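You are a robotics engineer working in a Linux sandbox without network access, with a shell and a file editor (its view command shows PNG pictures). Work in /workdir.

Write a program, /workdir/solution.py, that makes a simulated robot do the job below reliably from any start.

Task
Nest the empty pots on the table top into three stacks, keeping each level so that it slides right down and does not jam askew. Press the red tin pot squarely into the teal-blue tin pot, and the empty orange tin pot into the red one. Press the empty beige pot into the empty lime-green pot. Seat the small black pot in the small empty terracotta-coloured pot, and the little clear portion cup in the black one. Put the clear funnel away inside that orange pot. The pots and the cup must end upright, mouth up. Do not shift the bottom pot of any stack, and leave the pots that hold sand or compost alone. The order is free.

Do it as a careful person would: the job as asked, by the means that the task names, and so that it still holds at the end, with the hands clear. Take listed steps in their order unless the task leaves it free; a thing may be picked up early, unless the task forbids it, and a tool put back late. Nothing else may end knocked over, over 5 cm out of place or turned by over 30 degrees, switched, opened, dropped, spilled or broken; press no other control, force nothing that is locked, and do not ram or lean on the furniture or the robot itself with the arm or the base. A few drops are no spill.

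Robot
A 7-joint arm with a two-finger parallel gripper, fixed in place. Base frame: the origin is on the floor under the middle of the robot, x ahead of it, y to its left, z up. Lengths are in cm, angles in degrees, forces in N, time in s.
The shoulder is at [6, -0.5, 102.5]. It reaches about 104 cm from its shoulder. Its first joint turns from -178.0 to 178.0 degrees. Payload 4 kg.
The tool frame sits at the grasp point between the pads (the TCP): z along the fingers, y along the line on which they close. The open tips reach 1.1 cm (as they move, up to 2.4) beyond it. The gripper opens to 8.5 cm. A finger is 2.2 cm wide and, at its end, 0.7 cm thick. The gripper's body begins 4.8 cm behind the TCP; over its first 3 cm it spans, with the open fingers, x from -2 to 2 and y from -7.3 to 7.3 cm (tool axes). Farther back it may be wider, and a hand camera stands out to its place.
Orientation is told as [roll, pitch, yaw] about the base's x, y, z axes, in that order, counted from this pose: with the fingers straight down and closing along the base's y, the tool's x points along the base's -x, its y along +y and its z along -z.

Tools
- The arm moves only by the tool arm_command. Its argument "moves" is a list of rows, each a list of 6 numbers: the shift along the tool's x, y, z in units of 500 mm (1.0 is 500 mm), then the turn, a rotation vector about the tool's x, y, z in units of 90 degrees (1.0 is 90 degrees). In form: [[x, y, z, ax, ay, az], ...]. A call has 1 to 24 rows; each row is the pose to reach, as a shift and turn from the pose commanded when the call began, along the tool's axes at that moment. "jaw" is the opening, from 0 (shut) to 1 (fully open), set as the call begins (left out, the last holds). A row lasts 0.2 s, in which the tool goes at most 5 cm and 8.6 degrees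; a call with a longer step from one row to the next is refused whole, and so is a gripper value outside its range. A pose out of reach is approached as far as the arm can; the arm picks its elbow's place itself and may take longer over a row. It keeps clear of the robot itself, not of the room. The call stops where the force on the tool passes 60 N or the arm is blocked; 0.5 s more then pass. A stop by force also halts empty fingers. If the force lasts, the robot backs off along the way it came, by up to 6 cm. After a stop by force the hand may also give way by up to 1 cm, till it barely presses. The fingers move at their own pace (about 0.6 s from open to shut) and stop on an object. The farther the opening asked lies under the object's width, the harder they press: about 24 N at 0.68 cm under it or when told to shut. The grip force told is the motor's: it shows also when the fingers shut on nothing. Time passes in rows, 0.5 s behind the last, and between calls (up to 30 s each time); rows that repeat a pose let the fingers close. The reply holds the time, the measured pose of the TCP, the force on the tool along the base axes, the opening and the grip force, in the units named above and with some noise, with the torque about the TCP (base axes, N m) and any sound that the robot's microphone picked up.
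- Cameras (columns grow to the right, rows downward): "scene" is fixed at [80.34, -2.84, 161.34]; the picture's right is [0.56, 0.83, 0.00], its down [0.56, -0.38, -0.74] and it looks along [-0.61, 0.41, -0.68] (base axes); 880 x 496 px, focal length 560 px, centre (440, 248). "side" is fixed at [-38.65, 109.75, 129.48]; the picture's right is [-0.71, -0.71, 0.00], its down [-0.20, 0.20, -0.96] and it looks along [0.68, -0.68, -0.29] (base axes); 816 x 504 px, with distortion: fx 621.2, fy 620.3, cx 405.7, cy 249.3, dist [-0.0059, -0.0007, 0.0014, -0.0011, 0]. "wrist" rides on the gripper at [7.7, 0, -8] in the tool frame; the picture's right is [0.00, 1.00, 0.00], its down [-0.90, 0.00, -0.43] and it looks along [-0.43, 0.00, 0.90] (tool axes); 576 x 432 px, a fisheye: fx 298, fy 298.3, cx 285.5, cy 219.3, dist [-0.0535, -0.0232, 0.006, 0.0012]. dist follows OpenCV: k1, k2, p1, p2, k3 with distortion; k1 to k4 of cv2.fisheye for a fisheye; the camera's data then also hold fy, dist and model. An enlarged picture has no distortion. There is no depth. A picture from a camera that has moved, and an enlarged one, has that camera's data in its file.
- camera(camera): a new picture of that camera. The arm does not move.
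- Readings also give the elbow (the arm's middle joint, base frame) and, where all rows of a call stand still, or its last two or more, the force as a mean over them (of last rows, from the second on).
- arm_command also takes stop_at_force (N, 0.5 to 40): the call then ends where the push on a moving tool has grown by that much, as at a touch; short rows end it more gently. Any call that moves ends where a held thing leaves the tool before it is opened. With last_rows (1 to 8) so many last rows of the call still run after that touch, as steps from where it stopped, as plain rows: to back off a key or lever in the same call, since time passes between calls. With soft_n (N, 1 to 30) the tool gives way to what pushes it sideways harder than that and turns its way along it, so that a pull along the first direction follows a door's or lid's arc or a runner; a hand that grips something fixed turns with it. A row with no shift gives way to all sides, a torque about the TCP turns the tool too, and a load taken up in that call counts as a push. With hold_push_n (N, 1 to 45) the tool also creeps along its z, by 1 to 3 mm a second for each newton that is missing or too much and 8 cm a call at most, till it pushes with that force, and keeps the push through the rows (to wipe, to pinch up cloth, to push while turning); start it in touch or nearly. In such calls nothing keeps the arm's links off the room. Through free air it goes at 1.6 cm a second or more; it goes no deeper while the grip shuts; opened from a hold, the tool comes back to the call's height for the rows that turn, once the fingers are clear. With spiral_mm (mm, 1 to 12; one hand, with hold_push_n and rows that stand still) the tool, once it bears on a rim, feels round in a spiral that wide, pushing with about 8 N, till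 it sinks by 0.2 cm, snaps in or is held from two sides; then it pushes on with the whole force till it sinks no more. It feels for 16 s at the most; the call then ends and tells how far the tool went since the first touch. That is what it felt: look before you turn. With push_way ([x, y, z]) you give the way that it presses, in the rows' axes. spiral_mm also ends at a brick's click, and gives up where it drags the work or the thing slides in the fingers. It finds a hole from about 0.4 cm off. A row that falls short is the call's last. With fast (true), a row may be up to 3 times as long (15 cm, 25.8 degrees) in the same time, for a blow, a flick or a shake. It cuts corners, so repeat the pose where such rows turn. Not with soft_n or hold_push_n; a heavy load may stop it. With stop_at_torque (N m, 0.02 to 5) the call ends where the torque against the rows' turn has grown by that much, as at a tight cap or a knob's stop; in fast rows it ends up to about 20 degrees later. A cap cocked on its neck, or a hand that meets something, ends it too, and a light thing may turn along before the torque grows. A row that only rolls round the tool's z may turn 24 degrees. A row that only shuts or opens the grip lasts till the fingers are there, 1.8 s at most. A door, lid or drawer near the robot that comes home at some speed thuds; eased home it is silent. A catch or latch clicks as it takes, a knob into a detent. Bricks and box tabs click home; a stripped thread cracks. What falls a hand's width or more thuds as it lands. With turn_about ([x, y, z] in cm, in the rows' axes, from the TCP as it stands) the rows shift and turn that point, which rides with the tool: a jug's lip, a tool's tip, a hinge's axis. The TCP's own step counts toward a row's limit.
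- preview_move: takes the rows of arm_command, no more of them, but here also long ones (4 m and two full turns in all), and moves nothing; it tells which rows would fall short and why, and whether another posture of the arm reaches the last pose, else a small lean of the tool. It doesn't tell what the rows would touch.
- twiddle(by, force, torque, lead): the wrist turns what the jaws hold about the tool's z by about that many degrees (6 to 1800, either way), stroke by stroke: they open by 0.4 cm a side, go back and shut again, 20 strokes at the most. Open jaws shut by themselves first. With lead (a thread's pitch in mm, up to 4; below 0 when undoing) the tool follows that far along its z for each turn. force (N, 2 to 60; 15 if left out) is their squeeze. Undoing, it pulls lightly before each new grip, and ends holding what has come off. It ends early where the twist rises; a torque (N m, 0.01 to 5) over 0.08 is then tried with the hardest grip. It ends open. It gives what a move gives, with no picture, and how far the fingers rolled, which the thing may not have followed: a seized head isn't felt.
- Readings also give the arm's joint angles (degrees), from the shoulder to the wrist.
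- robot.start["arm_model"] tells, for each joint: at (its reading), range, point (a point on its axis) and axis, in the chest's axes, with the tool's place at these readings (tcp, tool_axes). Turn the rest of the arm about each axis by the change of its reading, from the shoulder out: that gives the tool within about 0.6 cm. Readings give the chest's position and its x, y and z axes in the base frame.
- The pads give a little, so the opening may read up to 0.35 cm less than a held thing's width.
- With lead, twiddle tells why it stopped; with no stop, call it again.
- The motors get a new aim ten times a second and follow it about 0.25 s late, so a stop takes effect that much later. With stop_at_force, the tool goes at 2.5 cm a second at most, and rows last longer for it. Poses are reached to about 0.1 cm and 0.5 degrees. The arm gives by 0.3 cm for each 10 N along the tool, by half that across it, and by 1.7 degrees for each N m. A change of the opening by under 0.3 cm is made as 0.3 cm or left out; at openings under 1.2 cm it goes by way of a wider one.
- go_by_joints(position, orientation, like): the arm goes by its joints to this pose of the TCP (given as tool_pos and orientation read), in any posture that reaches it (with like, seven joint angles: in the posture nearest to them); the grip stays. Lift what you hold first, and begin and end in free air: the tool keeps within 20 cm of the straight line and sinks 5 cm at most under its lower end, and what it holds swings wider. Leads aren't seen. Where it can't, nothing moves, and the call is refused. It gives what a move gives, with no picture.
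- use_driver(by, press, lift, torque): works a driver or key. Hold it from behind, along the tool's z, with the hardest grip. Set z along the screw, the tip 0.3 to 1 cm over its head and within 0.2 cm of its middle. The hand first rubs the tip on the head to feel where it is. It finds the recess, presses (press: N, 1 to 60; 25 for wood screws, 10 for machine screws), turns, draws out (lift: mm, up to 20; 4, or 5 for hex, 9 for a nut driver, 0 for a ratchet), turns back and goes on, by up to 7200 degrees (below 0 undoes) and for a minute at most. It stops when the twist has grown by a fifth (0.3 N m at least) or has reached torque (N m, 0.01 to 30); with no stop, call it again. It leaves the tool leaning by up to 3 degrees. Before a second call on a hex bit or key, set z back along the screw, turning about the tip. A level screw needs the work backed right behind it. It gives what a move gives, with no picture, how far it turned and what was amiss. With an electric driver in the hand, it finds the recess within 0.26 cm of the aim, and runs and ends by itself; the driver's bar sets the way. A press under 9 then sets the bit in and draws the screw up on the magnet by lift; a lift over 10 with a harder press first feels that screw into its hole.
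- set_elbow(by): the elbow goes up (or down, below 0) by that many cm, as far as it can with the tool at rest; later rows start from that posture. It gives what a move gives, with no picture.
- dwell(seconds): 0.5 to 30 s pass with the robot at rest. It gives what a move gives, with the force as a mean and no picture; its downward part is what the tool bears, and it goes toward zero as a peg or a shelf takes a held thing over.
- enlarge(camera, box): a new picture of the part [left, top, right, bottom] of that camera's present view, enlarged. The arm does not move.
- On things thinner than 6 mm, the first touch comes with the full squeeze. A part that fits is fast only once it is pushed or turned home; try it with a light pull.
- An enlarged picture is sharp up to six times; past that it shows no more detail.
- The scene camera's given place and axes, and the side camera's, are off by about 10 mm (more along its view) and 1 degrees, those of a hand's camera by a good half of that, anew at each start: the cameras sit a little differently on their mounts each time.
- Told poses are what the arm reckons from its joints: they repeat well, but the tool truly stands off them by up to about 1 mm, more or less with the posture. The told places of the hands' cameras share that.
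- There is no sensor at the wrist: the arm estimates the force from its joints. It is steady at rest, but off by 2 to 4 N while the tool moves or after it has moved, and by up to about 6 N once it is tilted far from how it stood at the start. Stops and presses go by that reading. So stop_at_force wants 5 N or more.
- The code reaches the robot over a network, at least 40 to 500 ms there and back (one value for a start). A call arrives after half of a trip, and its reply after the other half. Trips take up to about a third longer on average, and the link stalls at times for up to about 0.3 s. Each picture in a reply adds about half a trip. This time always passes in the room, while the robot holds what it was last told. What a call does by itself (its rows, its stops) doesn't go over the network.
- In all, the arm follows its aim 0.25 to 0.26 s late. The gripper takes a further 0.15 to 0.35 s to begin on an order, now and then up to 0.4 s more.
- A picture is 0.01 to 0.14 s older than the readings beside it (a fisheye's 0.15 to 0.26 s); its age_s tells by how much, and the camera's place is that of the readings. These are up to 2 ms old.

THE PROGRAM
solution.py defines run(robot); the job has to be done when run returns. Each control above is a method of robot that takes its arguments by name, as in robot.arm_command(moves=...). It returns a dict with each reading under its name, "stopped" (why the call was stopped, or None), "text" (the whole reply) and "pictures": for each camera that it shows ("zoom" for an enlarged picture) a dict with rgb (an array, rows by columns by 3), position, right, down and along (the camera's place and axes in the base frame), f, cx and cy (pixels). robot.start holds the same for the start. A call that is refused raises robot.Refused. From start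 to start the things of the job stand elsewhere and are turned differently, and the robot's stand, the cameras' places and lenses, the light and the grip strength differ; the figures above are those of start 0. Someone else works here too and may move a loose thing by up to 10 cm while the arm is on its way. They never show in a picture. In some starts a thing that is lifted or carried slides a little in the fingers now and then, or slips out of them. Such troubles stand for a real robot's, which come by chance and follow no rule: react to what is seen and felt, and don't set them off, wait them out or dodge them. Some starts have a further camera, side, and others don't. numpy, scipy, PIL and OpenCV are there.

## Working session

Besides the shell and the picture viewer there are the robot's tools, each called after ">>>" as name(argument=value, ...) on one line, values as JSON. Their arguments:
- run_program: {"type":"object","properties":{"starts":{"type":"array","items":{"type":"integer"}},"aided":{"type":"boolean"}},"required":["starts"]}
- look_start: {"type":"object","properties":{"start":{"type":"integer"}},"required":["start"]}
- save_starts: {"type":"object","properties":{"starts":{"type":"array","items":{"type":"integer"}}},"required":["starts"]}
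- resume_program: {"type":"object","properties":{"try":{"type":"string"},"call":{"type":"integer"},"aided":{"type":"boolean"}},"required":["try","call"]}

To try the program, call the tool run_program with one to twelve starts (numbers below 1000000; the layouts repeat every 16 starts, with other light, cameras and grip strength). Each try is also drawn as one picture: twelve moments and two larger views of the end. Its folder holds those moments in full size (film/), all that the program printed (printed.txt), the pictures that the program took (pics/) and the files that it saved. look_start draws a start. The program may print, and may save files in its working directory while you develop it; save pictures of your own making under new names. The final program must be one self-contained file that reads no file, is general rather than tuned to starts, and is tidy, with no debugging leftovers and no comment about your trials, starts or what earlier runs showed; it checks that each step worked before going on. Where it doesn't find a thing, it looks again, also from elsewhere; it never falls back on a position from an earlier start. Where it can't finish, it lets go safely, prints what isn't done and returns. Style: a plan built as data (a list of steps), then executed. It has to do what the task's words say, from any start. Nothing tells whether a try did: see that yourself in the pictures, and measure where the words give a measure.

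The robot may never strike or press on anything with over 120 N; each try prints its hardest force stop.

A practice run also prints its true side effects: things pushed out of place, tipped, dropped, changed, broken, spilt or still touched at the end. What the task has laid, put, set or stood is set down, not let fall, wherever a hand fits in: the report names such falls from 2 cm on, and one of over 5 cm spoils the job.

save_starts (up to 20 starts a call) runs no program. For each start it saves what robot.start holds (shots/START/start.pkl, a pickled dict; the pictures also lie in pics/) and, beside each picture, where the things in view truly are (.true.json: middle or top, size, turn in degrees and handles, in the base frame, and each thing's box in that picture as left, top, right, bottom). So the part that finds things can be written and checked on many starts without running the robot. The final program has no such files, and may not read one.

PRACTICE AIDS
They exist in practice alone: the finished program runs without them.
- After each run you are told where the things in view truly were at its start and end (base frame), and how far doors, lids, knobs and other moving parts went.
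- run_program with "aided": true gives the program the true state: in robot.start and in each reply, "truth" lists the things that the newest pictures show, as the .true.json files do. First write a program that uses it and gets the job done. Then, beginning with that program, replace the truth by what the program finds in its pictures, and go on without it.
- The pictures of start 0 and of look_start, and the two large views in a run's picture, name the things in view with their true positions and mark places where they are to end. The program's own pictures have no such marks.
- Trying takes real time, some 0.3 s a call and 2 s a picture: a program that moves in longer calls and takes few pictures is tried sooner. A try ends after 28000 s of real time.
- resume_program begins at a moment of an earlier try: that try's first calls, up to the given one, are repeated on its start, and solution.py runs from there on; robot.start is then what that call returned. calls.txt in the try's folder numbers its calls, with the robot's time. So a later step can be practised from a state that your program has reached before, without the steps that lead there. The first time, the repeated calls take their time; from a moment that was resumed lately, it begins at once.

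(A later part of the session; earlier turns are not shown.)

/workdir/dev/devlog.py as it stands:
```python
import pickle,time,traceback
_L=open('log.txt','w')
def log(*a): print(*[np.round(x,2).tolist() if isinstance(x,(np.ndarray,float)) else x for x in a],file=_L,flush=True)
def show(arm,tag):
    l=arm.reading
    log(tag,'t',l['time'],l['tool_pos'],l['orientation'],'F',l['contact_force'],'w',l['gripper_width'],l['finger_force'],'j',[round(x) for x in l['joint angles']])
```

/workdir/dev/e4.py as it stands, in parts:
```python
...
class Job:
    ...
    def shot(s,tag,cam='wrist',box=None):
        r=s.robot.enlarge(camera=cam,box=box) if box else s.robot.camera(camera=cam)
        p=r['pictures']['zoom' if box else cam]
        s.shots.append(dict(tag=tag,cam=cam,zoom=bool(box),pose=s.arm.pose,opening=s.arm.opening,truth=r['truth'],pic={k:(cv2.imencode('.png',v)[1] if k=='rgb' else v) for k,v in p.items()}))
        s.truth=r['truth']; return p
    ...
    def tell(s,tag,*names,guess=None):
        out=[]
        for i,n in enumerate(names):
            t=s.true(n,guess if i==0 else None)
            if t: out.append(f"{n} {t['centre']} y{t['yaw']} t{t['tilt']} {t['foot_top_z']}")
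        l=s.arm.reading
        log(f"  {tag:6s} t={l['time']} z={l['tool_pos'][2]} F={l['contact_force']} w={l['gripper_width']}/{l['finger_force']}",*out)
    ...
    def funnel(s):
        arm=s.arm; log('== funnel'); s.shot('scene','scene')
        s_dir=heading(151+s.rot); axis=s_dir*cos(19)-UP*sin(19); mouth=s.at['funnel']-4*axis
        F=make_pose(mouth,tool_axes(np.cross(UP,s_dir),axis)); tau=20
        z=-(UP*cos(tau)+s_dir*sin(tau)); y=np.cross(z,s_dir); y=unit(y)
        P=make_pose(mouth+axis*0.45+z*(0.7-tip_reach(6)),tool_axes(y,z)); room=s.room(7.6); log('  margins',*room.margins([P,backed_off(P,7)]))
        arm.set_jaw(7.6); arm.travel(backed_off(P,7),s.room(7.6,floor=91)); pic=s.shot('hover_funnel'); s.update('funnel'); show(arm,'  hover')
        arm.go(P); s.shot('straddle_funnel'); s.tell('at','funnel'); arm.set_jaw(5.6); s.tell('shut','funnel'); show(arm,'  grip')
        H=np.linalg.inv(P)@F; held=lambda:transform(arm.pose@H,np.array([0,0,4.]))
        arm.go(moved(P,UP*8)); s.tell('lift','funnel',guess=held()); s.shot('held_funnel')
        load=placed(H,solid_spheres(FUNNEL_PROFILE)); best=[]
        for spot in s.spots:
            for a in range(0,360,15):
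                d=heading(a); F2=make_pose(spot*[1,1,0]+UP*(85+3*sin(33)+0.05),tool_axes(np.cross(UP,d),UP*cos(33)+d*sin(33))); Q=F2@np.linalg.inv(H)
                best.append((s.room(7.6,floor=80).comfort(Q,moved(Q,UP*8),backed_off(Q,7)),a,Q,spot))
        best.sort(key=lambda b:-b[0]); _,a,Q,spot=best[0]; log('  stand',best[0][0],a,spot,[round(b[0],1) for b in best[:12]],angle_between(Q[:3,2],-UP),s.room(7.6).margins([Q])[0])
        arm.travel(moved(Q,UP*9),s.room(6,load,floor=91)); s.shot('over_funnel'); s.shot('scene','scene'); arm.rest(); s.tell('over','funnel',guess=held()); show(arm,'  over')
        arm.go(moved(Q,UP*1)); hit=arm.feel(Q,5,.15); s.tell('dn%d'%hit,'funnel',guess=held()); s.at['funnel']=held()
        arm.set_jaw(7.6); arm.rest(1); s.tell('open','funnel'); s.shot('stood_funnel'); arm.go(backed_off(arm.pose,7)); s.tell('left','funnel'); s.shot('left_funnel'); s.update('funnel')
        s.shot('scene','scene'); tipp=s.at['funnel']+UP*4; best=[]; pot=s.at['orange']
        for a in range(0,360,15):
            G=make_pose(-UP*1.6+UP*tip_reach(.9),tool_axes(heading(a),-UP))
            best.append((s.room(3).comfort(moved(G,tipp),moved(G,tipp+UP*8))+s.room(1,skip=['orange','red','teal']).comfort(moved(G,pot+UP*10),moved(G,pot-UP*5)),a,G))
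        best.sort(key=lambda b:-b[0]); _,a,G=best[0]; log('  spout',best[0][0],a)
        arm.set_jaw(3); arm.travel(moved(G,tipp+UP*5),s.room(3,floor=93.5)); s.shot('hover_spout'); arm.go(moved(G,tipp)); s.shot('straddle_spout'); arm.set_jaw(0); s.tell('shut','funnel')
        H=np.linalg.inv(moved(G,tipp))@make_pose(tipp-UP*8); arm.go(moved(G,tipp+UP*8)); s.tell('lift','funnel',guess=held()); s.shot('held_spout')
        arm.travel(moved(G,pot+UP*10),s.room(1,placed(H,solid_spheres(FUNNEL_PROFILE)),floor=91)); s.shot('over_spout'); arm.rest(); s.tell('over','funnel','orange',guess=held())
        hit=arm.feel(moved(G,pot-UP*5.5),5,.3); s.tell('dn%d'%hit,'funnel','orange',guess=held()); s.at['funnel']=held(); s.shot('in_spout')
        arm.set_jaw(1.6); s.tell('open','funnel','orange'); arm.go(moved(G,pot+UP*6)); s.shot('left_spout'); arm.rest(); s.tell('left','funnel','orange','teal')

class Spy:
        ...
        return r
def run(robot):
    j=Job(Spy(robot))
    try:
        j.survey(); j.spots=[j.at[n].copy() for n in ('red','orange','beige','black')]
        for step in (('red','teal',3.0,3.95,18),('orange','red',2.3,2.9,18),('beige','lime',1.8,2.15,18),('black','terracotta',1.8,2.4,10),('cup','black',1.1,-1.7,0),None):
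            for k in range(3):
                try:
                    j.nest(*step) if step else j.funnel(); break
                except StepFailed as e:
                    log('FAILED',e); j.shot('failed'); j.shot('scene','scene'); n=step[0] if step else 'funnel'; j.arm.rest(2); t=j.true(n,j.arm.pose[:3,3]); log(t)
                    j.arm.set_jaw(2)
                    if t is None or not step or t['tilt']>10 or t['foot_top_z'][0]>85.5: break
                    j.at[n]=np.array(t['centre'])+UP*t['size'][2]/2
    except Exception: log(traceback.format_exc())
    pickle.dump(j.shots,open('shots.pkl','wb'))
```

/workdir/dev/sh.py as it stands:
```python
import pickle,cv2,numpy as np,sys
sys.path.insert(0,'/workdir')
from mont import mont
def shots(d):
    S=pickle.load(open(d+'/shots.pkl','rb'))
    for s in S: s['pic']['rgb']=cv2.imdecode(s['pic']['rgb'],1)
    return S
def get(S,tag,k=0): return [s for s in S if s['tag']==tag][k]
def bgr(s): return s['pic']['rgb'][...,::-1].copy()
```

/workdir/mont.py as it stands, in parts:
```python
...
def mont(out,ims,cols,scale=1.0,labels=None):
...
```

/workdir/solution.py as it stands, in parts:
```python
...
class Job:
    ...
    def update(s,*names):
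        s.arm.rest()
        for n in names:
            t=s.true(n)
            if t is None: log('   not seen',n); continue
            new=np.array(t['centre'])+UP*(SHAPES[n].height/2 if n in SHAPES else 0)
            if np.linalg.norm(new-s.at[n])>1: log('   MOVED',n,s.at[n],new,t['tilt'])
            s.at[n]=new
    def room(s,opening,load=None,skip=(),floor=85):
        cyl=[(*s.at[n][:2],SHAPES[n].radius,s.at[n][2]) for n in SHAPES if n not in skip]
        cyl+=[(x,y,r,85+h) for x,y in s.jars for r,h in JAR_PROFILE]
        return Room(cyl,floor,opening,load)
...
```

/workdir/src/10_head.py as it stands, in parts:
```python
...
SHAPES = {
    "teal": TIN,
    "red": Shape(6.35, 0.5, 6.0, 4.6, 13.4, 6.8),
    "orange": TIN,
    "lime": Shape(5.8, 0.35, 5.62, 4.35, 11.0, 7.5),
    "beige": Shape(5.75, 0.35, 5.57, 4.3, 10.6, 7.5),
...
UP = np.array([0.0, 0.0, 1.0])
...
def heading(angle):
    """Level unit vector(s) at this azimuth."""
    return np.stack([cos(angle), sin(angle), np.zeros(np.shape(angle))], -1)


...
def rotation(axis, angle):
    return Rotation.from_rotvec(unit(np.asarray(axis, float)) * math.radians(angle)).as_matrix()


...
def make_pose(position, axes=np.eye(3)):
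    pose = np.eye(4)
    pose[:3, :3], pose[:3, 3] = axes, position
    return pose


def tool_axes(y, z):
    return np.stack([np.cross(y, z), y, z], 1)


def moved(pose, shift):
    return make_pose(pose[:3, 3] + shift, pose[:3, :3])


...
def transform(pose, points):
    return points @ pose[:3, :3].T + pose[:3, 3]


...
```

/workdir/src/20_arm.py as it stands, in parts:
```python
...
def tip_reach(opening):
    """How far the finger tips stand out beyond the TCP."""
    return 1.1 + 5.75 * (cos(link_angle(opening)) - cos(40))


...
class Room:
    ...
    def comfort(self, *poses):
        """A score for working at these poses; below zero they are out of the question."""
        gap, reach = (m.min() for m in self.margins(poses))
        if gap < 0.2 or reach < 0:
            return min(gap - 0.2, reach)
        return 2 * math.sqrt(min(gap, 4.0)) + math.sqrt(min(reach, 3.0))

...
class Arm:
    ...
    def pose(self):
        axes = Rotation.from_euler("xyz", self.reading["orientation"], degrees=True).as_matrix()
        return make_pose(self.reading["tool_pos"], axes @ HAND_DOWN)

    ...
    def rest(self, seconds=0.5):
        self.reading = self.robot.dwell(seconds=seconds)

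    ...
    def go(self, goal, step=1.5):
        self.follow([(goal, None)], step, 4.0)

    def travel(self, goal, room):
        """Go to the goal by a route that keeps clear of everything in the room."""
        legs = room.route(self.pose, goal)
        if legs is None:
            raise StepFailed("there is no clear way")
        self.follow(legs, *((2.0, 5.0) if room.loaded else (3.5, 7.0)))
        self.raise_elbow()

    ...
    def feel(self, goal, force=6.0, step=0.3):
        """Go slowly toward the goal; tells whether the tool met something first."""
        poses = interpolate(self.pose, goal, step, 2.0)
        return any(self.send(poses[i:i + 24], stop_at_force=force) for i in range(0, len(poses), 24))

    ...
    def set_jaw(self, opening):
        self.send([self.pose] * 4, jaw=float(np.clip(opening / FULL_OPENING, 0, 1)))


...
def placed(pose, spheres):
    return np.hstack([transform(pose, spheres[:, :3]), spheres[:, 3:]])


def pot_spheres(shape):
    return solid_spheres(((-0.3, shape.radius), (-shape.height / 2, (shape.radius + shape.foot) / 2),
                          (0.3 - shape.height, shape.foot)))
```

```bash
cd /workdir; cat mont.py; ls runs; ls runs/006_start0; cat runs/006_start0/log.txt | tail -30; python -c "
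import sys; sys.path.insert(0,'dev')
from sh import *
S=shots('runs/006_start0'); print([s['tag'] for s in S]); print({k:v for k,v in S[0]['pic'].items() if k!='rgb'})
"
```

```text
#!/usr/bin/env python3
"""mont.py out cols scale files..."""
import sys,cv2,numpy as np,os
def mont(out,ims,cols,scale=1.0,labels=None):
    h=max(i.shape[0] for i in ims); w=max(i.shape[1] for i in ims)
    ims=[cv2.copyMakeBorder(i,0,h-i.shape[0],0,w-i.shape[1],0) for i in ims]
    if scale!=1: ims=[cv2.resize(i,None,fx=scale,fy=scale,interpolation=cv2.INTER_AREA if scale<1 else cv2.INTER_CUBIC) for i in ims]
    if labels:
        for i,l in zip(ims,labels):
            cv2.putText(i,l,(3,13),0,0.45,(0,0,0),3); cv2.putText(i,l,(3,13),0,0.45,(255,255,255),1)
    while len(ims)%cols: ims.append(np.zeros_like(ims[0]))
    cv2.imwrite(out,np.vstack([np.hstack(ims[k:k+cols]) for k in range(0,len(ims),cols)]))
if __name__=='__main__':
    fs=sys.argv[4:]
    mont(sys.argv[1],[cv2.imread(f) for f in fs],int(sys.argv[2]),float(sys.argv[3]),[os.path.basename(f)[:-4] for f in fs])
002_start0
003_start0
004_start0
005_start0
006_start0
006_start1
006_start15
006_start6
calls.txt
film
film.png
log.txt
pics
printed.txt
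shots.pkl
solution.py
  open   t=279.8 z=93.47 F=[1.5, -1.4, 0.6] w=1.01/0.2 cup [11.2, 76.8, 90.1] y68.0 t4 [87.7, 92.4] black [11.5, 76.2, 90.5] y137.0 t4 [87.1, 94.0]
  left   t=281.4 z=97.37 F=[2.9, -0.8, -2.6] w=1.01/0.1 cup [10.8, 75.8, 93.8] y68.0 t1 [91.6, 96.0] black [11.1, 75.3, 92.0] y-42.0 t0 [88.8, 95.1]
   MOVED cup [11.26, 77.19, 92.11] [10.8, 75.8, 95.9] 1
== funnel
  margins [1.19, 2.03] [5.19, 2.52]
  hover t 297.2 [21.39, 61.58, 95.4] [0.3, -20.1, -28.9] F [-0.9, -0.8, 0.8] w 7.56 0.1 j [80, 58, -17, 34, 32, 98, 63]
  at     t=299.2 z=88.89 F=[1.5, -0.4, -0.6] w=7.56/0.2 funnel [20.9, 61.8, 86.6] y100.0 t71 [81.6, 91.6]
  shut   t=301.6 z=88.85 F=[2.6, -0.8, 1.0] w=5.65/0.1 funnel [20.9, 61.7, 86.6] y100.0 t71 [81.6, 91.6]
  grip t 301.6 [23.44, 60.39, 88.85] [-0.3, -20.1, -29.2] F [2.6, -0.8, 1.0] w 5.65 0.1 j [77, 59, -17, 45, 32, 88, 59]
  lift   t=303.8 z=96.98 F=[0.6, -0.1, -1.4] w=5.67/0.0 funnel [20.9, 61.8, 86.6] y99.0 t71 [81.6, 91.6]
  stand 5.73 90 [47.5, 45.4, 98.4] [5.7, 5.7, 5.7, 5.7, 5.7, 5.7, 5.7, 5.7, 5.7, 5.7, 5.7, 5.5] 56.0 [1.19]
  over   t=319.7 z=96.65 F=[0.3, -1.7, -1.2] w=5.65/0.0 funnel [20.9, 61.8, 86.6] y99.0 t71 [81.6, 91.6]
  over t 319.7 [47.47, 44.72, 96.65] [0.5, 55.9, -89.7] F [0.3, -1.7, -1.2] w 5.65 0.0 j [13, 36, -17, 102, -74, 41, 123]
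  dn0    t=324.1 z=87.7 F=[1.7, -1.5, -1.8] w=5.65/0.1 funnel [20.9, 61.8, 86.6] y99.0 t71 [81.6, 91.6]
  open   t=327.8 z=87.71 F=[1.8, -1.5, -2.0] w=7.69/0.1 funnel [20.9, 61.8, 86.6] y99.0 t71 [81.6, 91.6]
  left   t=330.1 z=91.62 F=[2.8, -0.9, -1.8] w=7.64/0.1 funnel [20.9, 61.8, 86.6] y99.0 t71 [81.6, 91.6]
   MOVED funnel [47.5, 47.56, 90.0] [20.9, 61.8, 86.6] 71
  spout 10.35 285
  shut   t=348.4 z=91.01 F=[1.7, -0.7, -1.0] w=0.0/19.9 funnel [21.7, 61.5, 86.6] y100.0 t71 [81.6, 91.6]
   SLIDE 350.6 funnel [-0.18, 0.2, -8.45] tilt 71 foot 81.6 w 0.0 19.2
  lift   t=350.6 z=99.46 F=[2.2, -1.0, 1.1] w=0.0/19.2 funnel [21.7, 61.5, 86.6] y100.0 t71 [81.6, 91.6]
   SLIDE 356.5 tin plant pot [-2.01, 0.31, -6.85] tilt 1 foot 91.4 w 0.0 20.0
   SLIDE 357.8 tin plant pot [2.7, -0.69, -0.43] tilt 0 foot 88.6 w 0.0 19.1
  over   t=359.6 z=115.56 F=[-0.5, 0.4, -0.8] w=0.0/19.5 funnel [21.7, 61.5, 86.6] y100.0 t71 [81.6, 91.6] orange [26.3, 40.2, 98.1] y47.0 t1 [91.4, 104.8]
   SLIDE 365.2 tin plant pot [0.01, -0.17, 3.36] tilt 0 foot 85.0 w 0.0 19.6
   SLIDE 370.8 tin plant pot [0.13, 0.06, 7.1] tilt 0 foot 85.0 w 0.0 19.6
   SLIDE 372.5 tin plant pot [-0.12, -0.05, 1.3] tilt 0 foot 85.0 w 0.0 18.8
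  dn0    t=372.5 z=99.98 F=[1.4, -0.2, -0.5] w=0.0/18.8 funnel [21.7, 61.5, 86.6] y100.0 t71 [81.6, 91.6] orange [26.3, 40.2, 98.1] y47.0 t1 [91.4, 104.8]
  open   t=374.9 z=100.0 F=[1.5, -0.2, -0.5] w=1.6/0.0 funnel [21.7, 61.5, 86.6] y100.0 t71 [81.6, 91.6] orange [26.3, 40.2, 98.1] y47.0 t1 [91.4, 104.8]
  left   t=379.1 z=111.58 F=[0.3, -2.5, -1.0] w=1.6/0.0 funnel [21.7, 61.5, 86.6] y100.0 t71 [81.6, 91.6] orange [26.3, 40.2, 98.1] y47.0 t1 [91.4, 104.8] teal [26.2, 40.2, 91.6] y135.0 t0 [85.0, 98.2]
['survey0', 'survey1', 'survey2', 'survey3', 'tile3', 'survey4', 'tile4', 'survey5', 'tile5', 'scene', 'hover_red', 'straddle_red', 'held_red', 'over_red', 'in_red', 'seated_red', 'left_red', 'hover_orange', 'straddle_orange', 'held_orange', 'over_orange', 'in_orange', 'seated_orange', 'left_orange', 'hover_beige', 'straddle_beige', 'held_beige', 'over_beige', 'in_beige', 'seated_beige', 'left_beige', 'hover_black', 'straddle_black', 'held_black', 'over_black', 'in_black', 'seated_black', 'left_black', 'hover_cup', 'hover_cup', 'straddle_cup', 'held_cup', 'over_cup', 'in_cup', 'seated_cup', 'left_cup', 'scene', 'hover_funnel', 'straddle_funnel', 'held_funnel', 'over_funnel', 'scene', 'stood_funnel', 'left_funnel', 'scene', 'hover_spout', 'straddle_spout', 'held_spout', 'over_spout', 'in_spout', 'left_spout']
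{'position': array([ 39.89,  24.88, 130.04]), 'right': array([ 0.5968, -0.8024, -0.0028]), 'down': array([-0.8024, -0.5968, -0.0048]), 'along': array([ 0.0022,  0.0052, -1.    ]), 'f': 298.0, 'cx': 285.5, 'cy': 219.3, 'fy': 298.3, 'dist': array([-0.0535, -0.0232,  0.006 ,  0.0012]), 'model': 'fisheye', 'age_s': 0.219}
```

View /workdir/start0/pics/000_scene.png

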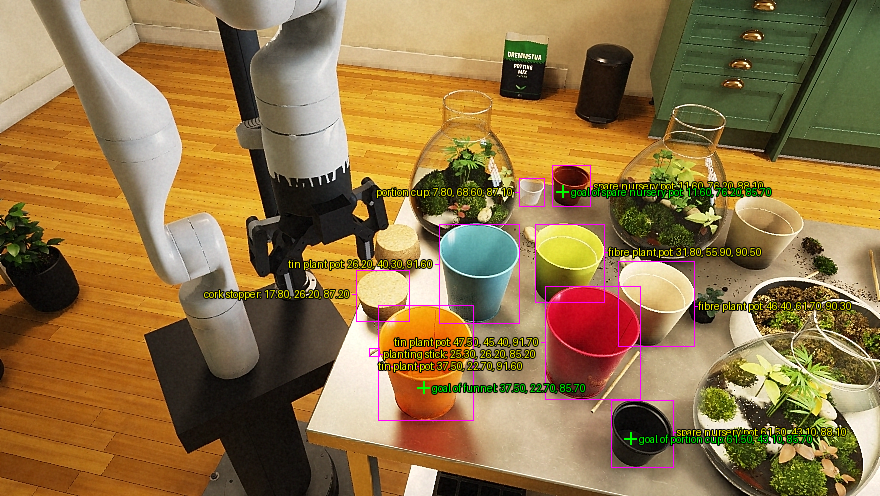

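```bash
cd /workdir; tail -75 runs/006_start0/calls.txt | cut -c1-150 | head -40; grep -n "funnel" -A12 runs/006_start1/log.txt | head -40; grep -n "== funnel" -B8 runs/006_start6/log.txt; grep -n "== funnel" -B8 runs/006_start15/log.txt
```

```text
136 245.0 s dwell
137 247.5 s arm_command
138 247.8 s camera
139 249.2 s dwell
140 250.7 s arm_command
141 251.0 s camera
142 253.3 s arm_command
143 255.1 s arm_command
144 256.9 s arm_command
145 257.1 s camera
146 262.8 s arm_command
147 263.1 s camera
148 264.5 s dwell
149 265.6 s arm_command
150 268.9 s arm_command
151 269.2 s camera
152 270.5 s arm_command
153 272.7 s arm_command
154 273.9 s arm_command
155 275.3 s arm_command
156 276.6 s arm_command
157 277.8 s arm_command
158 278.1 s camera
159 279.8 s arm_command
160 281.4 s arm_command
161 281.7 s camera
162 283.1 s dwell
163 283.4 s camera
164 285.9 s arm_command
165 291.9 s arm_command
166 295.5 s arm_command
167 295.9 s camera
168 297.2 s dwell
169 299.2 s arm_command
170 299.5 s camera
171 301.6 s arm_command
172 303.8 s arm_command
173 304.1 s camera
174 310.3 s arm_command
175 315.3 s arm_command
74:== funnel
75-  margins [1.24, 2.03] [12.02, 9.19]
76-  hover t 236.3 [21.44, 54.44, 95.5] [0.0, -19.9, -28.9] F [-2.4, -4.1, 0.5] w 7.68 0.1 j [78, 45, -14, 60, 28, 86, 58]
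77:  at     t=238.1 z=88.83 F=[0.5, -3.0, 0.7] w=7.68/0.0 funnel [20.9, 54.7, 86.6] y100.0 t71 [81.6, 91.6]
78:  shut   t=239.9 z=88.84 F=[0.3, -2.9, 0.8] w=5.68/0.1 funnel [20.8, 54.6, 86.6] y98.0 t71 [81.6, 91.6]
79-  grip t 239.9 [23.47, 53.25, 88.84] [0.0, -19.9, -28.9] F [0.3, -2.9, 0.8] w 5.68 0.1 j [75, 48, -14, 68, 29, 76, 56]
80:  lift   t=241.9 z=96.91 F=[-2.4, -6.2, 0.6] w=5.68/0.0 funnel [20.8, 54.5, 86.6] y99.0 t71 [81.6, 91.6]
81-  stand 5.73 90 [47.5, 38.4, 98.4] [5.7, 5.7, 5.7, 5.7, 5.7, 5.7, 5.7, 5.7, 5.7, 5.6, 5.6, 5.2] 56.0 [1.19]
82:  over   t=254.1 z=96.77 F=[-0.7, -2.4, 4.1] w=5.68/0.1 funnel [20.8, 54.5, 86.6] y99.0 t71 [81.6, 91.6]
83-  over t 254.1 [47.56, 37.63, 96.77] [0.6, 56.1, -89.6] F [-0.7, -2.4, 4.1] w 5.68 0.1 j [-8, 38, -36, 106, -60, 36, 121]
84:  dn0    t=258.0 z=87.75 F=[0.5, -1.9, 2.4] w=5.68/0.0 funnel [20.8, 54.5, 86.6] y99.0 t71 [81.6, 91.6]
85:  open   t=261.3 z=87.75 F=[-1.3, -2.7, 2.9] w=7.68/0.1 funnel [20.8, 54.5, 86.6] y99.0 t71 [81.6, 91.6]
86:  left   t=263.2 z=91.67 F=[-0.3, -1.3, 1.4] w=7.68/0.0 funnel [20.8, 54.5, 86.6] y99.0 t71 [81.6, 91.6]
87:   MOVED funnel [47.47, 40.61, 90.06] [20.8, 54.5, 86.6] 71
88-  spout 10.43 285
89:   SLIDE 279.8 funnel [-1.0, 1.14, 1.5] tilt 71 foot 81.7 w 3.08 0.0
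90-FAILED the arm fell short of its aim
91:{'name': 'funnel', 'centre': [22.6, 53.5, 86.6], 'size': [6.0, 6.0, 8.0], 'yaw': 101.0, 'tilt': 71, 'foot_top_z': [81.6, 91.6]}
71-  h1.4 False t=231.9 z=94.56 F=[-0.4, 1.5, 0.0] w=0.6/21.6 cup [19.2, 63.6, 91.2] y179.0 t0 [89.0, 93.3] black [18.6, 63.7, 90.4] y134.0 t1 [87.2, 93.7] terracotta [18.6, 63.7, 88.1] y135.0 t0 [85.0, 91.2]
72-  h1.1 False t=233.2 z=94.2 F=[-0.4, 1.8, -0.8] w=0.6/22.0 cup [19.3, 63.7, 90.8] y179.0 t1 [88.6, 92.9] black [18.6, 63.7, 90.5] y134.0 t1 [87.3, 93.7] terracotta [18.6, 63.7, 88.1] y135.0 t0 [85.0, 91.3]
73-  h0.8 False t=234.2 z=93.95 F=[0.6, 1.5, 0.3] w=0.6/22.1 cup [19.2, 63.7, 90.5] y180.0 t0 [88.4, 92.7] black [18.6, 63.7, 90.4] y133.0 t1 [87.2, 93.7] terracotta [18.7, 63.7, 88.1] y134.0 t0 [85.0, 91.2]
74-  h0.5 False t=235.4 z=93.56 F=[-0.2, 0.8, -0.5] w=0.6/21.8 cup [19.3, 63.7, 90.2] y179.0 t0 [88.0, 92.3] black [18.7, 63.8, 90.4] y132.0 t1 [87.2, 93.7] terracotta [18.7, 63.8, 88.1] y133.0 t0 [85.0, 91.2]
75-  h0.2 False t=236.7 z=93.5 F=[0.2, 0.9, 1.5] w=0.6/21.5 cup [19.2, 63.7, 90.1] y180.0 t1 [87.9, 92.2] black [18.6, 63.7, 90.4] y133.0 t1 [87.2, 93.7] terracotta [18.7, 63.7, 88.1] y134.0 t0 [85.0, 91.3]
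76-  open   t=238.3 z=93.41 F=[0.2, 0.2, 0.5] w=0.99/0.0 cup [19.1, 63.7, 90.1] y-179.0 t4 [87.8, 92.4] black [18.5, 63.8, 90.5] y134.0 t4 [87.1, 94.0]
77-  left   t=239.8 z=97.44 F=[-0.3, 0.3, -1.3] w=0.99/0.0 cup [18.4, 63.8, 94.0] y-179.0 t1 [91.8, 96.2] black [17.8, 63.8, 92.1] y135.0 t0 [89.0, 95.2]
78-   MOVED cup [19.36, 63.65, 92.18] [18.4, 63.8, 96.1] 1
79:== funnel
67-  over t 259.8 [55.52, 42.77, 100.55] [9.1, -0.2, -105.4] F [0.4, -0.8, -0.9] w 0.55 38.6 j [44, 49, -3, 40, 10, 87, 29]
68-  over   t=259.8 z=100.55 F=[0.4, -0.8, -0.9] w=0.55/38.6 cup [57.9, 42.1, 97.2] y150.0 t1 [95.0, 99.3] black [58.1, 42.1, 90.4] y99.0 t0 [87.3, 93.6]
69-  in0    t=264.0 z=95.49 F=[-0.7, -0.6, 2.5] w=0.55/38.7 cup [58.1, 42.2, 92.1] y150.0 t0 [90.0, 94.3] black [58.1, 42.2, 90.4] y99.0 t0 [87.3, 93.6]
70-  off    t=265.7 z=95.46 F=[-0.1, -1.1, 1.3] w=0.55/38.2 cup [58.8, 42.0, 92.1] y150.0 t0 [90.0, 94.2] black [58.9, 41.9, 90.4] y99.0 t1 [87.2, 93.6]
71-  h1.4 True t=267.6 z=95.49 F=[1.3, -1.1, -1.2] w=0.55/38.3 cup [58.8, 42.0, 92.1] y150.0 t0 [90.0, 94.2] black [58.9, 41.9, 90.4] y99.0 t0 [87.3, 93.6] terracotta [58.9, 41.9, 88.1] y91.0 t0 [85.0, 91.3]
72-  open   t=269.8 z=95.49 F=[0.7, -1.3, 1.5] w=0.99/0.0 cup [58.2, 42.1, 89.9] y152.0 t2 [87.7, 92.1] black [58.8, 41.9, 90.5] y99.0 t2 [87.2, 93.8]
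73-  left   t=271.4 z=99.47 F=[1.5, 0.4, -0.8] w=0.99/0.1 cup [58.1, 42.2, 89.8] y154.0 t0 [87.7, 92.0] black [58.7, 42.0, 90.4] y101.0 t0 [87.3, 93.6]
74-   MOVED cup [59.0, 41.97, 94.17] [58.1, 42.2, 91.9] 0
75:== funnel
```

```bash
cd /workdir; python - <<'E'
s=open('dev/e4.py').read()
s=s[:s.index('def run(robot):')]
s=s.replace("""s.tell('at','funnel'); arm.set_jaw(5.6); s.tell('shut','funnel'); show(arm,'  grip')""",
"""s.tell('at','funnel')
        for w in np.arange(5.7,3,-0.35):
            arm.set_jaw(w); s.tell(f'shut{w:.2f}','funnel')
            if arm.reading['finger_force']>8: break
        show(arm,'  grip'); s.shot('shut_funnel')""")
s+='''
def run(robot):
    j=Job(Spy(robot))
    try:
        j.rot=0; A=lambda *p:np.array(p,float)
        j.at=dict(teal=A(26.2,40.3,98.2),red=A(26.2,40.3,102.1),orange=A(26.3,40.2,104.7),lime=A(31.8,55.9,96),beige=A(31.8,55.9,98.2),terracotta=A(11.6,76.2,91.2),black=A(11.6,76.2,93.6),cup=A(7.8,68.6,89.2),funnel=A(20.9,61.8,86.6))
        j.jars=[(4.3,52.5),(29.5,82),(71,60)]; j.spots=[A(47.5,45.4,98),A(37.5,22.7,98),A(46.4,61.7,95),A(61.5,43.1,91)]
        j.arm.rest(); log(j.arm.reading['truth']); show(j.arm,'start')
        j.funnel()
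    except Exception: log(traceback.format_exc())
    pickle.dump(j.shots,open('shots.pkl','wb'))
'''
open('dev/e5.py','w').write(s)
E
cat src/10_head.py src/20_arm.py dev/devlog.py dev/e5.py > solution.py; sed -n 125,140p runs/006_start0/calls.txt; sed -n 52,64p runs/006_start0/log.txt
```

```text
125 228.1 s arm_command
126 228.3 s camera
127 230.9 s arm_command
128 232.6 s arm_command
129 233.9 s dwell
130 235.1 s arm_command
131 235.4 s camera
132 236.8 s dwell
133 238.8 s arm_command
134 243.2 s arm_command
135 243.5 s camera
136 245.0 s dwell
137 247.5 s arm_command
138 247.8 s camera
139 249.2 s dwell
140 250.7 s arm_command
  over t 216.4 [13.01, 72.84, 99.76] [-8.2, 11.8, -151.8] F [2.4, -2.0, -0.6] w 0.48 20.8 j [86, 56, -4, 27, 9, 84, -59]
  over   t=216.4 z=99.76 F=[2.4, -2.0, -0.6] w=0.48/20.8 black [11.6, 76.2, 96.0] y136.0 t2 [92.7, 99.2] terracotta [11.6, 76.2, 88.1] y-43.0 t0 [85.0, 91.2]
  in0    t=219.7 z=96.28 F=[1.5, -0.5, 0.5] w=0.48/20.9 black [11.7, 76.2, 92.5] y136.0 t2 [89.2, 95.8] terracotta [11.6, 76.2, 88.1] y-43.0 t0 [85.0, 91.2]
  dn1    t=225.1 z=94.21 F=[1.6, -0.1, 0.5] w=0.48/20.8 black [11.6, 76.2, 90.5] y136.0 t2 [87.2, 93.7] terracotta [11.7, 76.3, 88.1] y-43.0 t1 [85.0, 91.3]
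  press  t=228.1 z=94.15 F=[1.0, -0.5, 9.5] w=0.48/21.0 black [11.6, 76.4, 90.4] y136.0 t2 [87.1, 93.8] terracotta [11.6, 76.5, 88.1] y-43.0 t1 [84.9, 91.3]
  open   t=230.9 z=94.1 F=[1.1, -0.1, -1.1] w=1.6/0.1 black [11.6, 76.5, 90.4] y135.0 t1 [87.2, 93.7] terracotta [11.7, 76.5, 88.1] y-44.0 t0 [85.0, 91.2]
  left   t=235.1 z=98.71 F=[2.4, -1.4, 1.1] w=1.6/0.0 black [11.6, 76.4, 90.4] y134.0 t1 [87.2, 93.7] terracotta [11.7, 76.4, 88.1] y-45.0 t0 [85.0, 91.2]
== nest cup black
  choice [7.65, 15.0, 300.0, 1.0, 12.0, 4.18, 4.44] 15 0.2
   MOVED cup [7.8, 68.6, 89.2] [13.7, 66.4, 89.2] 0
  hover t 249.2 [17.2, 65.96, 94.62] [-9.1, 11.6, -77.1] F [0.7, -0.7, 1.7] w 1.99 0.1 j [65, 53, -25, 48, 7, 75, 23]
  shut   t=253.3 z=90.66 F=[2.0, 0.4, -0.5] w=0.63/23.2 cup [13.8, 66.3, 87.2] y139.0 t2 [84.9, 89.5]
  lift2  t=255.1 z=92.65 F=[1.5, -1.3, -0.2] w=0.63/23.3 cup [13.8, 66.3, 89.2] y139.0 t2 [86.9, 91.4]
```

>>> resume_program(try="006_start0", call=132, aided=true)

```text
start 0: the program ran to its end; ended at 332 s after 50 calls; force stops 0; side effects: none; picture: runs/007_start0/film.png
truly, at the start (base frame, cm): tin plant pot middle [47.5, 45.4, 91.7], turned -25.0 degrees; tin plant pot middle [26.2, 40.3, 91.6], turned 135.0 degrees; tin plant pot middle [37.5, 22.7, 91.6], turned 44.0 degrees; fibre plant pot middle [46.4, 61.7, 90.3], turned 135.0 degrees; fibre plant pot middle [31.8, 55.9, 90.5], turned 135.0 degrees; spare nursery pot middle [61.5, 43.1, 88.1], turned 135.0 degrees; spare nursery pot middle [11.6, 76.2, 88.1], turned -43.0 degrees; portion cup middle [7.8, 68.6, 87.1], turned 135.0 degrees; funnel middle [20.9, 61.8, 86.6], turned 100.0 degrees; planting stick middle [25.3, 26.2, 85.2], turned 99.0 degrees; cork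 stopper middle [17.8, 26.2, 87.2], turned -175.0 degrees
truly, at the end (base frame, cm): tin plant pot middle [26.3, 40.2, 95.4], turned -22.0 degrees; tin plant pot middle [26.2, 40.2, 91.6], turned 135.0 degrees; tin plant pot middle [26.2, 40.2, 98.2], turned 47.0 degrees; fibre plant pot middle [31.9, 56.0, 93.2], turned 91.0 degrees; fibre plant pot middle [31.8, 56.0, 90.5], turned 135.0 degrees; spare nursery pot middle [11.6, 76.4, 90.4], turned 134.0 degrees; spare nursery pot middle [11.7, 76.4, 88.1], turned -45.0 degrees; portion cup middle [7.8, 68.6, 87.1], turned 135.0 degrees; funnel middle [26.2, 40.2, 95.9], turned -68.0 degrees; pebble middle [12.5, 52.3, 90.9], turned -57.0 degrees; cork stopper middle [17.8, 26.2, 87.2], turned -175.0 degrees; planting stick middle [25.3, 26.2, 85.2], turned 99.0 degrees; cork stopper middle [7.3, 35.0, 87.2], turned 135.0 degrees; terrarium middle [4.3, 52.5, 98.5], turned 135.0 degrees; pebble middle [17.7, 60.7, 85.9], turned 173.0 degrees; pebble middle [3.3, 55.1, 91.0], turned -176.0 degrees
```

```bash
cd /workdir; tail -32 runs/007_start0/log.txt | cut -c1-220; python - <<'E'
import sys; sys.path.insert(0,'dev')
from sh import *
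S=shots('runs/007_start0'); 
mont('v/a.png',[bgr(s) for s in S if s['cam']=='wrist'],4,0.75,[s['tag'] for s in S if s['cam']=='wrist'])
E
```

```text
[{'name': 'tin plant pot', 'centre': [26.3, 40.2, 95.4], 'size': [13.0, 12.7, 13.4], 'yaw': -22.0, 'tilt': 0, 'foot_top_z': [88.6, 102.1]}, {'name': 'tin plant pot', 'centre': [26.2, 40.2, 91.6], 'size': [12.9, 12.6, 13.
start t 238.1 [12.59, 71.89, 98.73] [-8.6, 12.1, -151.8] F [2.3, -1.4, 1.1] w 1.6 0.1 j [86, 53, -4, 36, 9, 78, -60]
== funnel
  margins [1.28, 2.03] [5.19, 2.52]
  hover t 251.4 [21.42, 61.6, 95.43] [0.0, -20.1, -29.1] F [2.2, -0.3, 0.3] w 7.6 0.0 j [81, 59, -16, 32, 32, 99, 63]
  at     t=253.3 z=88.95 F=[1.1, -0.6, -1.3] w=7.6/0.0 funnel [20.9, 61.8, 86.6] y100.0 t71 [81.6, 91.6]
  shut5.70 t=255.7 z=88.97 F=[1.0, -0.6, -1.4] w=5.67/0.1 funnel [20.9, 61.7, 86.6] y100.0 t71 [81.6, 91.6]
  shut5.35 t=257.3 z=88.98 F=[1.1, -0.6, -1.4] w=5.56/7.0 funnel [20.8, 61.7, 86.6] y100.0 t71 [81.6, 91.6]
  shut5.00 t=259.3 z=88.98 F=[1.1, -0.6, -1.2] w=5.56/14.1 funnel [20.8, 61.7, 86.6] y100.0 t71 [81.6, 91.6]
  grip t 259.3 [23.45, 60.35, 88.98] [0.0, -20.1, -29.1] F [1.1, -0.6, -1.2] w 5.56 14.1 j [77, 58, -16, 45, 32, 88, 59]
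  lift   t=261.8 z=96.83 F=[1.5, -1.1, 0.1] w=5.56/13.3 funnel [20.9, 61.8, 94.5] y100.0 t71 [89.5, 99.5]
  stand 5.73 90 [47.5, 45.4, 98.0] [5.7, 5.7, 5.7, 5.7, 5.7, 5.7, 5.7, 5.7, 5.7, 5.7, 5.7, 5.5] 56.0 [1.19]
  over   t=277.7 z=96.76 F=[2.8, -1.4, -2.0] w=5.56/13.4 funnel [47.5, 47.6, 99.1] y-65.0 t148 [93.6, 104.5]
  over t 277.7 [47.54, 44.61, 96.76] [0.6, 56.1, -89.7] F [2.8, -1.4, -2.0] w 5.56 13.4 j [13, 36, -17, 102, -74, 41, 124]
  dn0    t=282.0 z=87.73 F=[3.0, -1.4, -1.7] w=5.56/14.0 funnel [47.4, 47.6, 90.0] y-65.0 t148 [84.6, 95.5]
  open   t=285.8 z=87.71 F=[3.0, -1.6, -1.7] w=7.6/0.1 funnel [47.5, 45.3, 89.0] y-68.0 t180 [85.0, 93.0]
  left   t=288.2 z=91.6 F=[1.7, -2.9, -2.6] w=7.6/0.0 funnel [47.5, 45.3, 89.0] y-68.0 t180 [85.0, 93.0]
   MOVED funnel [47.48, 47.58, 90.05] [47.5, 45.3, 89.0] 180
  spout 11.46 0
  shut   t=301.4 z=93.83 F=[2.3, -1.0, 0.2] w=0.84/23.9 funnel [47.5, 45.3, 89.0] y-68.0 t180 [85.0, 93.0]
  lift   t=303.6 z=101.81 F=[1.2, 1.0, -1.1] w=0.84/24.2 funnel [47.5, 45.3, 97.0] y-68.0 t179 [92.9, 101.0]
  over   t=312.0 z=115.56 F=[2.1, 1.1, 0.7] w=0.84/24.2 funnel [26.3, 40.2, 110.5] y-68.0 t180 [106.5, 114.6] orange [26.3, 40.2, 98.1] y47.0 t1 [91.4, 104.8]
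  dn1    t=324.8 z=100.9 F=[2.8, -0.6, -0.5] w=0.84/23.6 funnel [26.3, 40.3, 95.9] y-68.0 t179 [91.9, 100.0] orange [26.2, 40.2, 98.1] y47.0 t1 [91.4, 104.8]
  open   t=327.2 z=100.93 F=[2.7, -0.7, -1.5] w=1.55/0.0 funnel [26.2, 40.2, 95.9] y-68.0 t179 [91.9, 100.0] orange [26.2, 40.2, 98.2] y47.0 t1 [91.5, 104.9]
  left   t=331.6 z=111.48 F=[1.5, -2.2, -0.1] w=1.55/0.0 funnel [26.2, 40.2, 95.9] y-68.0 t179 [91.9, 100.0] orange [26.2, 40.2, 98.2] y47.0 t1 [91.5, 104.9] teal [26.2, 40.2, 91.6] y135.0 t0 [85.0, 98.2]
```

View /workdir/v/a.png

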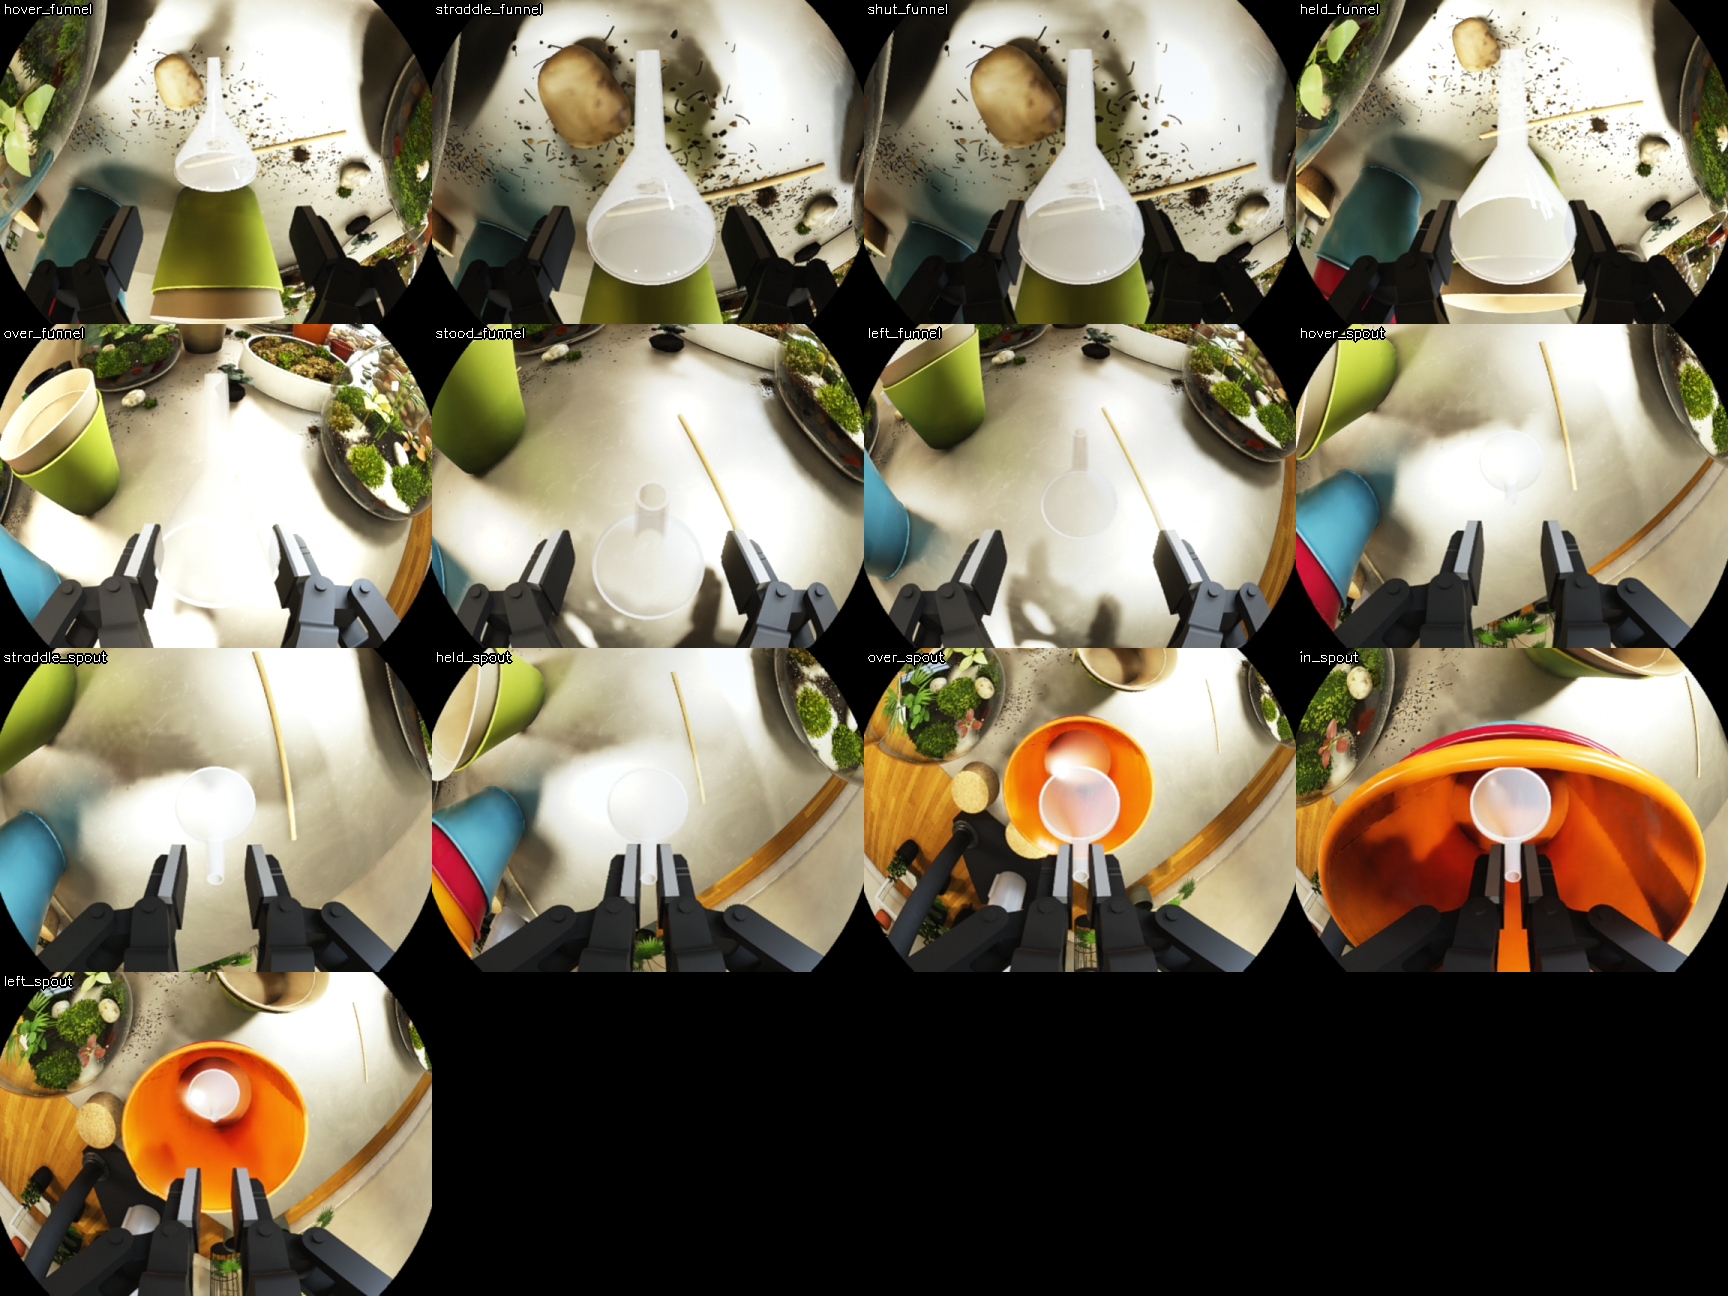

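```bash
cd /workdir; python - <<'E'
s=open('dev/e5.py').read()
s=s.replace("        j.funnel()\n","        cup(j)\n")
s+='''
def cup(s):
    arm=s.arm; depth=1.7; best=[]
    def G(side,lean):
        axes=tool_axes(heading(side),-UP)@rotation((0,1,0),lean)
        return make_pose(-UP*depth-tip_reach(.5)*axes[:,2],axes)
    for lean in (0,-6,6,-12,12):
        a=max((s.room(1,skip=['cup']).comfort(moved(G(k,lean),s.at['cup']),moved(G(k,lean),s.at['cup']+UP*7)),k) for k in range(0,360,15))
        b=max((s.room(1,skip=['cup','black','terracotta']).comfort(moved(G(k,lean),s.at['black']-UP*1.7),moved(G(k,lean),s.at['black']+UP*6)),k) for k in range(0,360,15))
        log(lean,a,b)
        if a[0]>0 and b[0]>0: best.append((a[0]+b[0]-abs(lean)/10,lean,a[1],b[1]))
    _,lean,k1,k2=max(best); g=G(k1,lean); arm.set_jaw(0)
    for _ in range(3):
        old=s.at['cup']; arm.travel(moved(g,old+UP*5),s.room(.5,floor=89)); s.shot('hover_cup'); s.update('cup')
        if np.linalg.norm(old-s.at['cup'])<1: break
    P=moved(g,s.at['cup']); arm.go(moved(P,UP*2.5)); s.shot('near_cup'); arm.go(P,.4); s.shot('straddle_cup'); s.tell('in','cup')
    for w in (1.3,1.7,2.1,2.5):
        arm.set_jaw(w); s.tell(f'open{w}','cup')
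        if abs(arm.reading['finger_force'])>8: break
    s.shot('open_cup'); held=lambda:transform(arm.pose@np.linalg.inv(g),np.zeros(3))
    arm.go(moved(P,UP*7)); s.tell('lift','cup',guess=held()); s.shot('held_cup')
    g=G(k2,lean); arm.travel(moved(g,s.at['black']+UP*6),s.room(1,placed(np.linalg.inv(g),pot_spheres(SHAPES['cup'])),skip=['cup'],floor=89)); s.shot('over_cup'); s.update('black'); s.tell('over','cup','black',guess=held())
    hit=arm.feel(moved(g,s.at['black']-UP*2.0),5,.3); s.tell(f'dn {hit}','cup','black','terracotta',guess=held()); s.shot('seated_cup'); s.at['cup']=held()
    arm.set_jaw(0); s.tell('shut','cup','black'); arm.go(moved(arm.pose,UP*7),.6); s.shot('left_cup'); arm.rest(); s.tell('left','cup','black','terracotta')
'''
open('dev/e6.py','w').write(s)
E
cat src/10_head.py src/20_arm.py dev/devlog.py dev/e6.py > solution.py
```

```text
(no output)
```

>>> resume_program(try="006_start0", call=132, aided=true)

```text
start 0: the program ran to its end; ended at 238 s after 1 calls; force stops 0; side effects: none; picture: runs/008_start0/film.png
truly, at the start (base frame, cm): tin plant pot middle [47.5, 45.4, 91.7], turned -25.0 degrees; tin plant pot middle [26.2, 40.3, 91.6], turned 135.0 degrees; tin plant pot middle [37.5, 22.7, 91.6], turned 44.0 degrees; fibre plant pot middle [46.4, 61.7, 90.3], turned 135.0 degrees; fibre plant pot middle [31.8, 55.9, 90.5], turned 135.0 degrees; spare nursery pot middle [61.5, 43.1, 88.1], turned 135.0 degrees; spare nursery pot middle [11.6, 76.2, 88.1], turned -43.0 degrees; portion cup middle [7.8, 68.6, 87.1], turned 135.0 degrees; funnel middle [20.9, 61.8, 86.6], turned 100.0 degrees; planting stick middle [25.3, 26.2, 85.2], turned 99.0 degrees; cork stopper middle [17.8, 26.2, 87.2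], turned -175.0 degrees
truly, at the end (base frame, cm): tin plant pot middle [26.3, 40.2, 95.4], turned -22.0 degrees; tin plant pot middle [26.2, 40.2, 91.6], turned 135.0 degrees; tin plant pot middle [26.3, 40.2, 98.1], turned 47.0 degrees; fibre plant pot middle [31.9, 56.0, 93.2], turned 91.0 degrees; fibre plant pot middle [31.8, 56.0, 90.5], turned 135.0 degrees; spare nursery pot middle [11.6, 76.4, 90.4], turned 134.0 degrees; spare nursery pot middle [11.7, 76.4, 88.1], turned -45.0 degrees; portion cup middle [7.8, 68.6, 87.1], turned 135.0 degrees; funnel middle [20.9, 61.8, 86.6], turned 100.0 degrees; pebble middle [17.7, 60.7, 85.9], turned 173.0 degrees; pebble middle [30.3, 77.5, 91.0], turned -157.0 degrees; pebble middle [25.4, 85.8, 91.1], turned -57.0 degrees; pebble middle [3.3, 55.1, 91.0], turned -176.0 degrees; pebble middle [12.5, 52.3, 90.9], turned -57.0 degrees; planting stick middle [26.8, 63.8, 85.2], turned 78.0 degrees; moss scrap middle [28.9, 66.4, 85.4], turned -156.0 degrees
```

```bash
cd /workdir; tail -n +3 runs/008_start0/log.txt | cut -c1-260; python - <<'E'
import sys; sys.path.insert(0,'dev')
from sh import *
S=shots('runs/008_start0'); 
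mont('v/a.png',[bgr(s) for s in S if s['cam']=='wrist'],3,0.85,[s['tag'] for s in S if s['cam']=='wrist'])
E
```

```text
0 (np.float64(-0.1687495676253974), 345) (np.float64(-8.64834951818058), 345)
-6 (np.float64(-0.2558860595538413), 120) (np.float64(-5.33445419280136), 180)
6 (2.8542761354036177, 30) (np.float64(-5.33445419280136), 0)
-12 (np.float64(-0.6948127246105067), 270) (np.float64(-2.041447262236602), 165)
12 (np.float64(-0.659062023812), 30) (np.float64(-1.9352674465176136), 0)
Traceback (most recent call last):
  File "solution.py", line 552, in run
    cup(j)
    ~~~^^^
  File "solution.py", line 566, in cup
    _,lean,k1,k2=max(best); g=G(k1,lean); arm.set_jaw(0)
                 ~~~^^^^^^
ValueError: max() iterable argument is empty
Traceback (most recent call last):
  File "<stdin>", line 4, in <module>
  File "/workdir/mont.py", line 5, in mont
    h=max(i.shape[0] for i in ims); w=max(i.shape[1] for i in ims)
ValueError: max() iterable argument is empty
```

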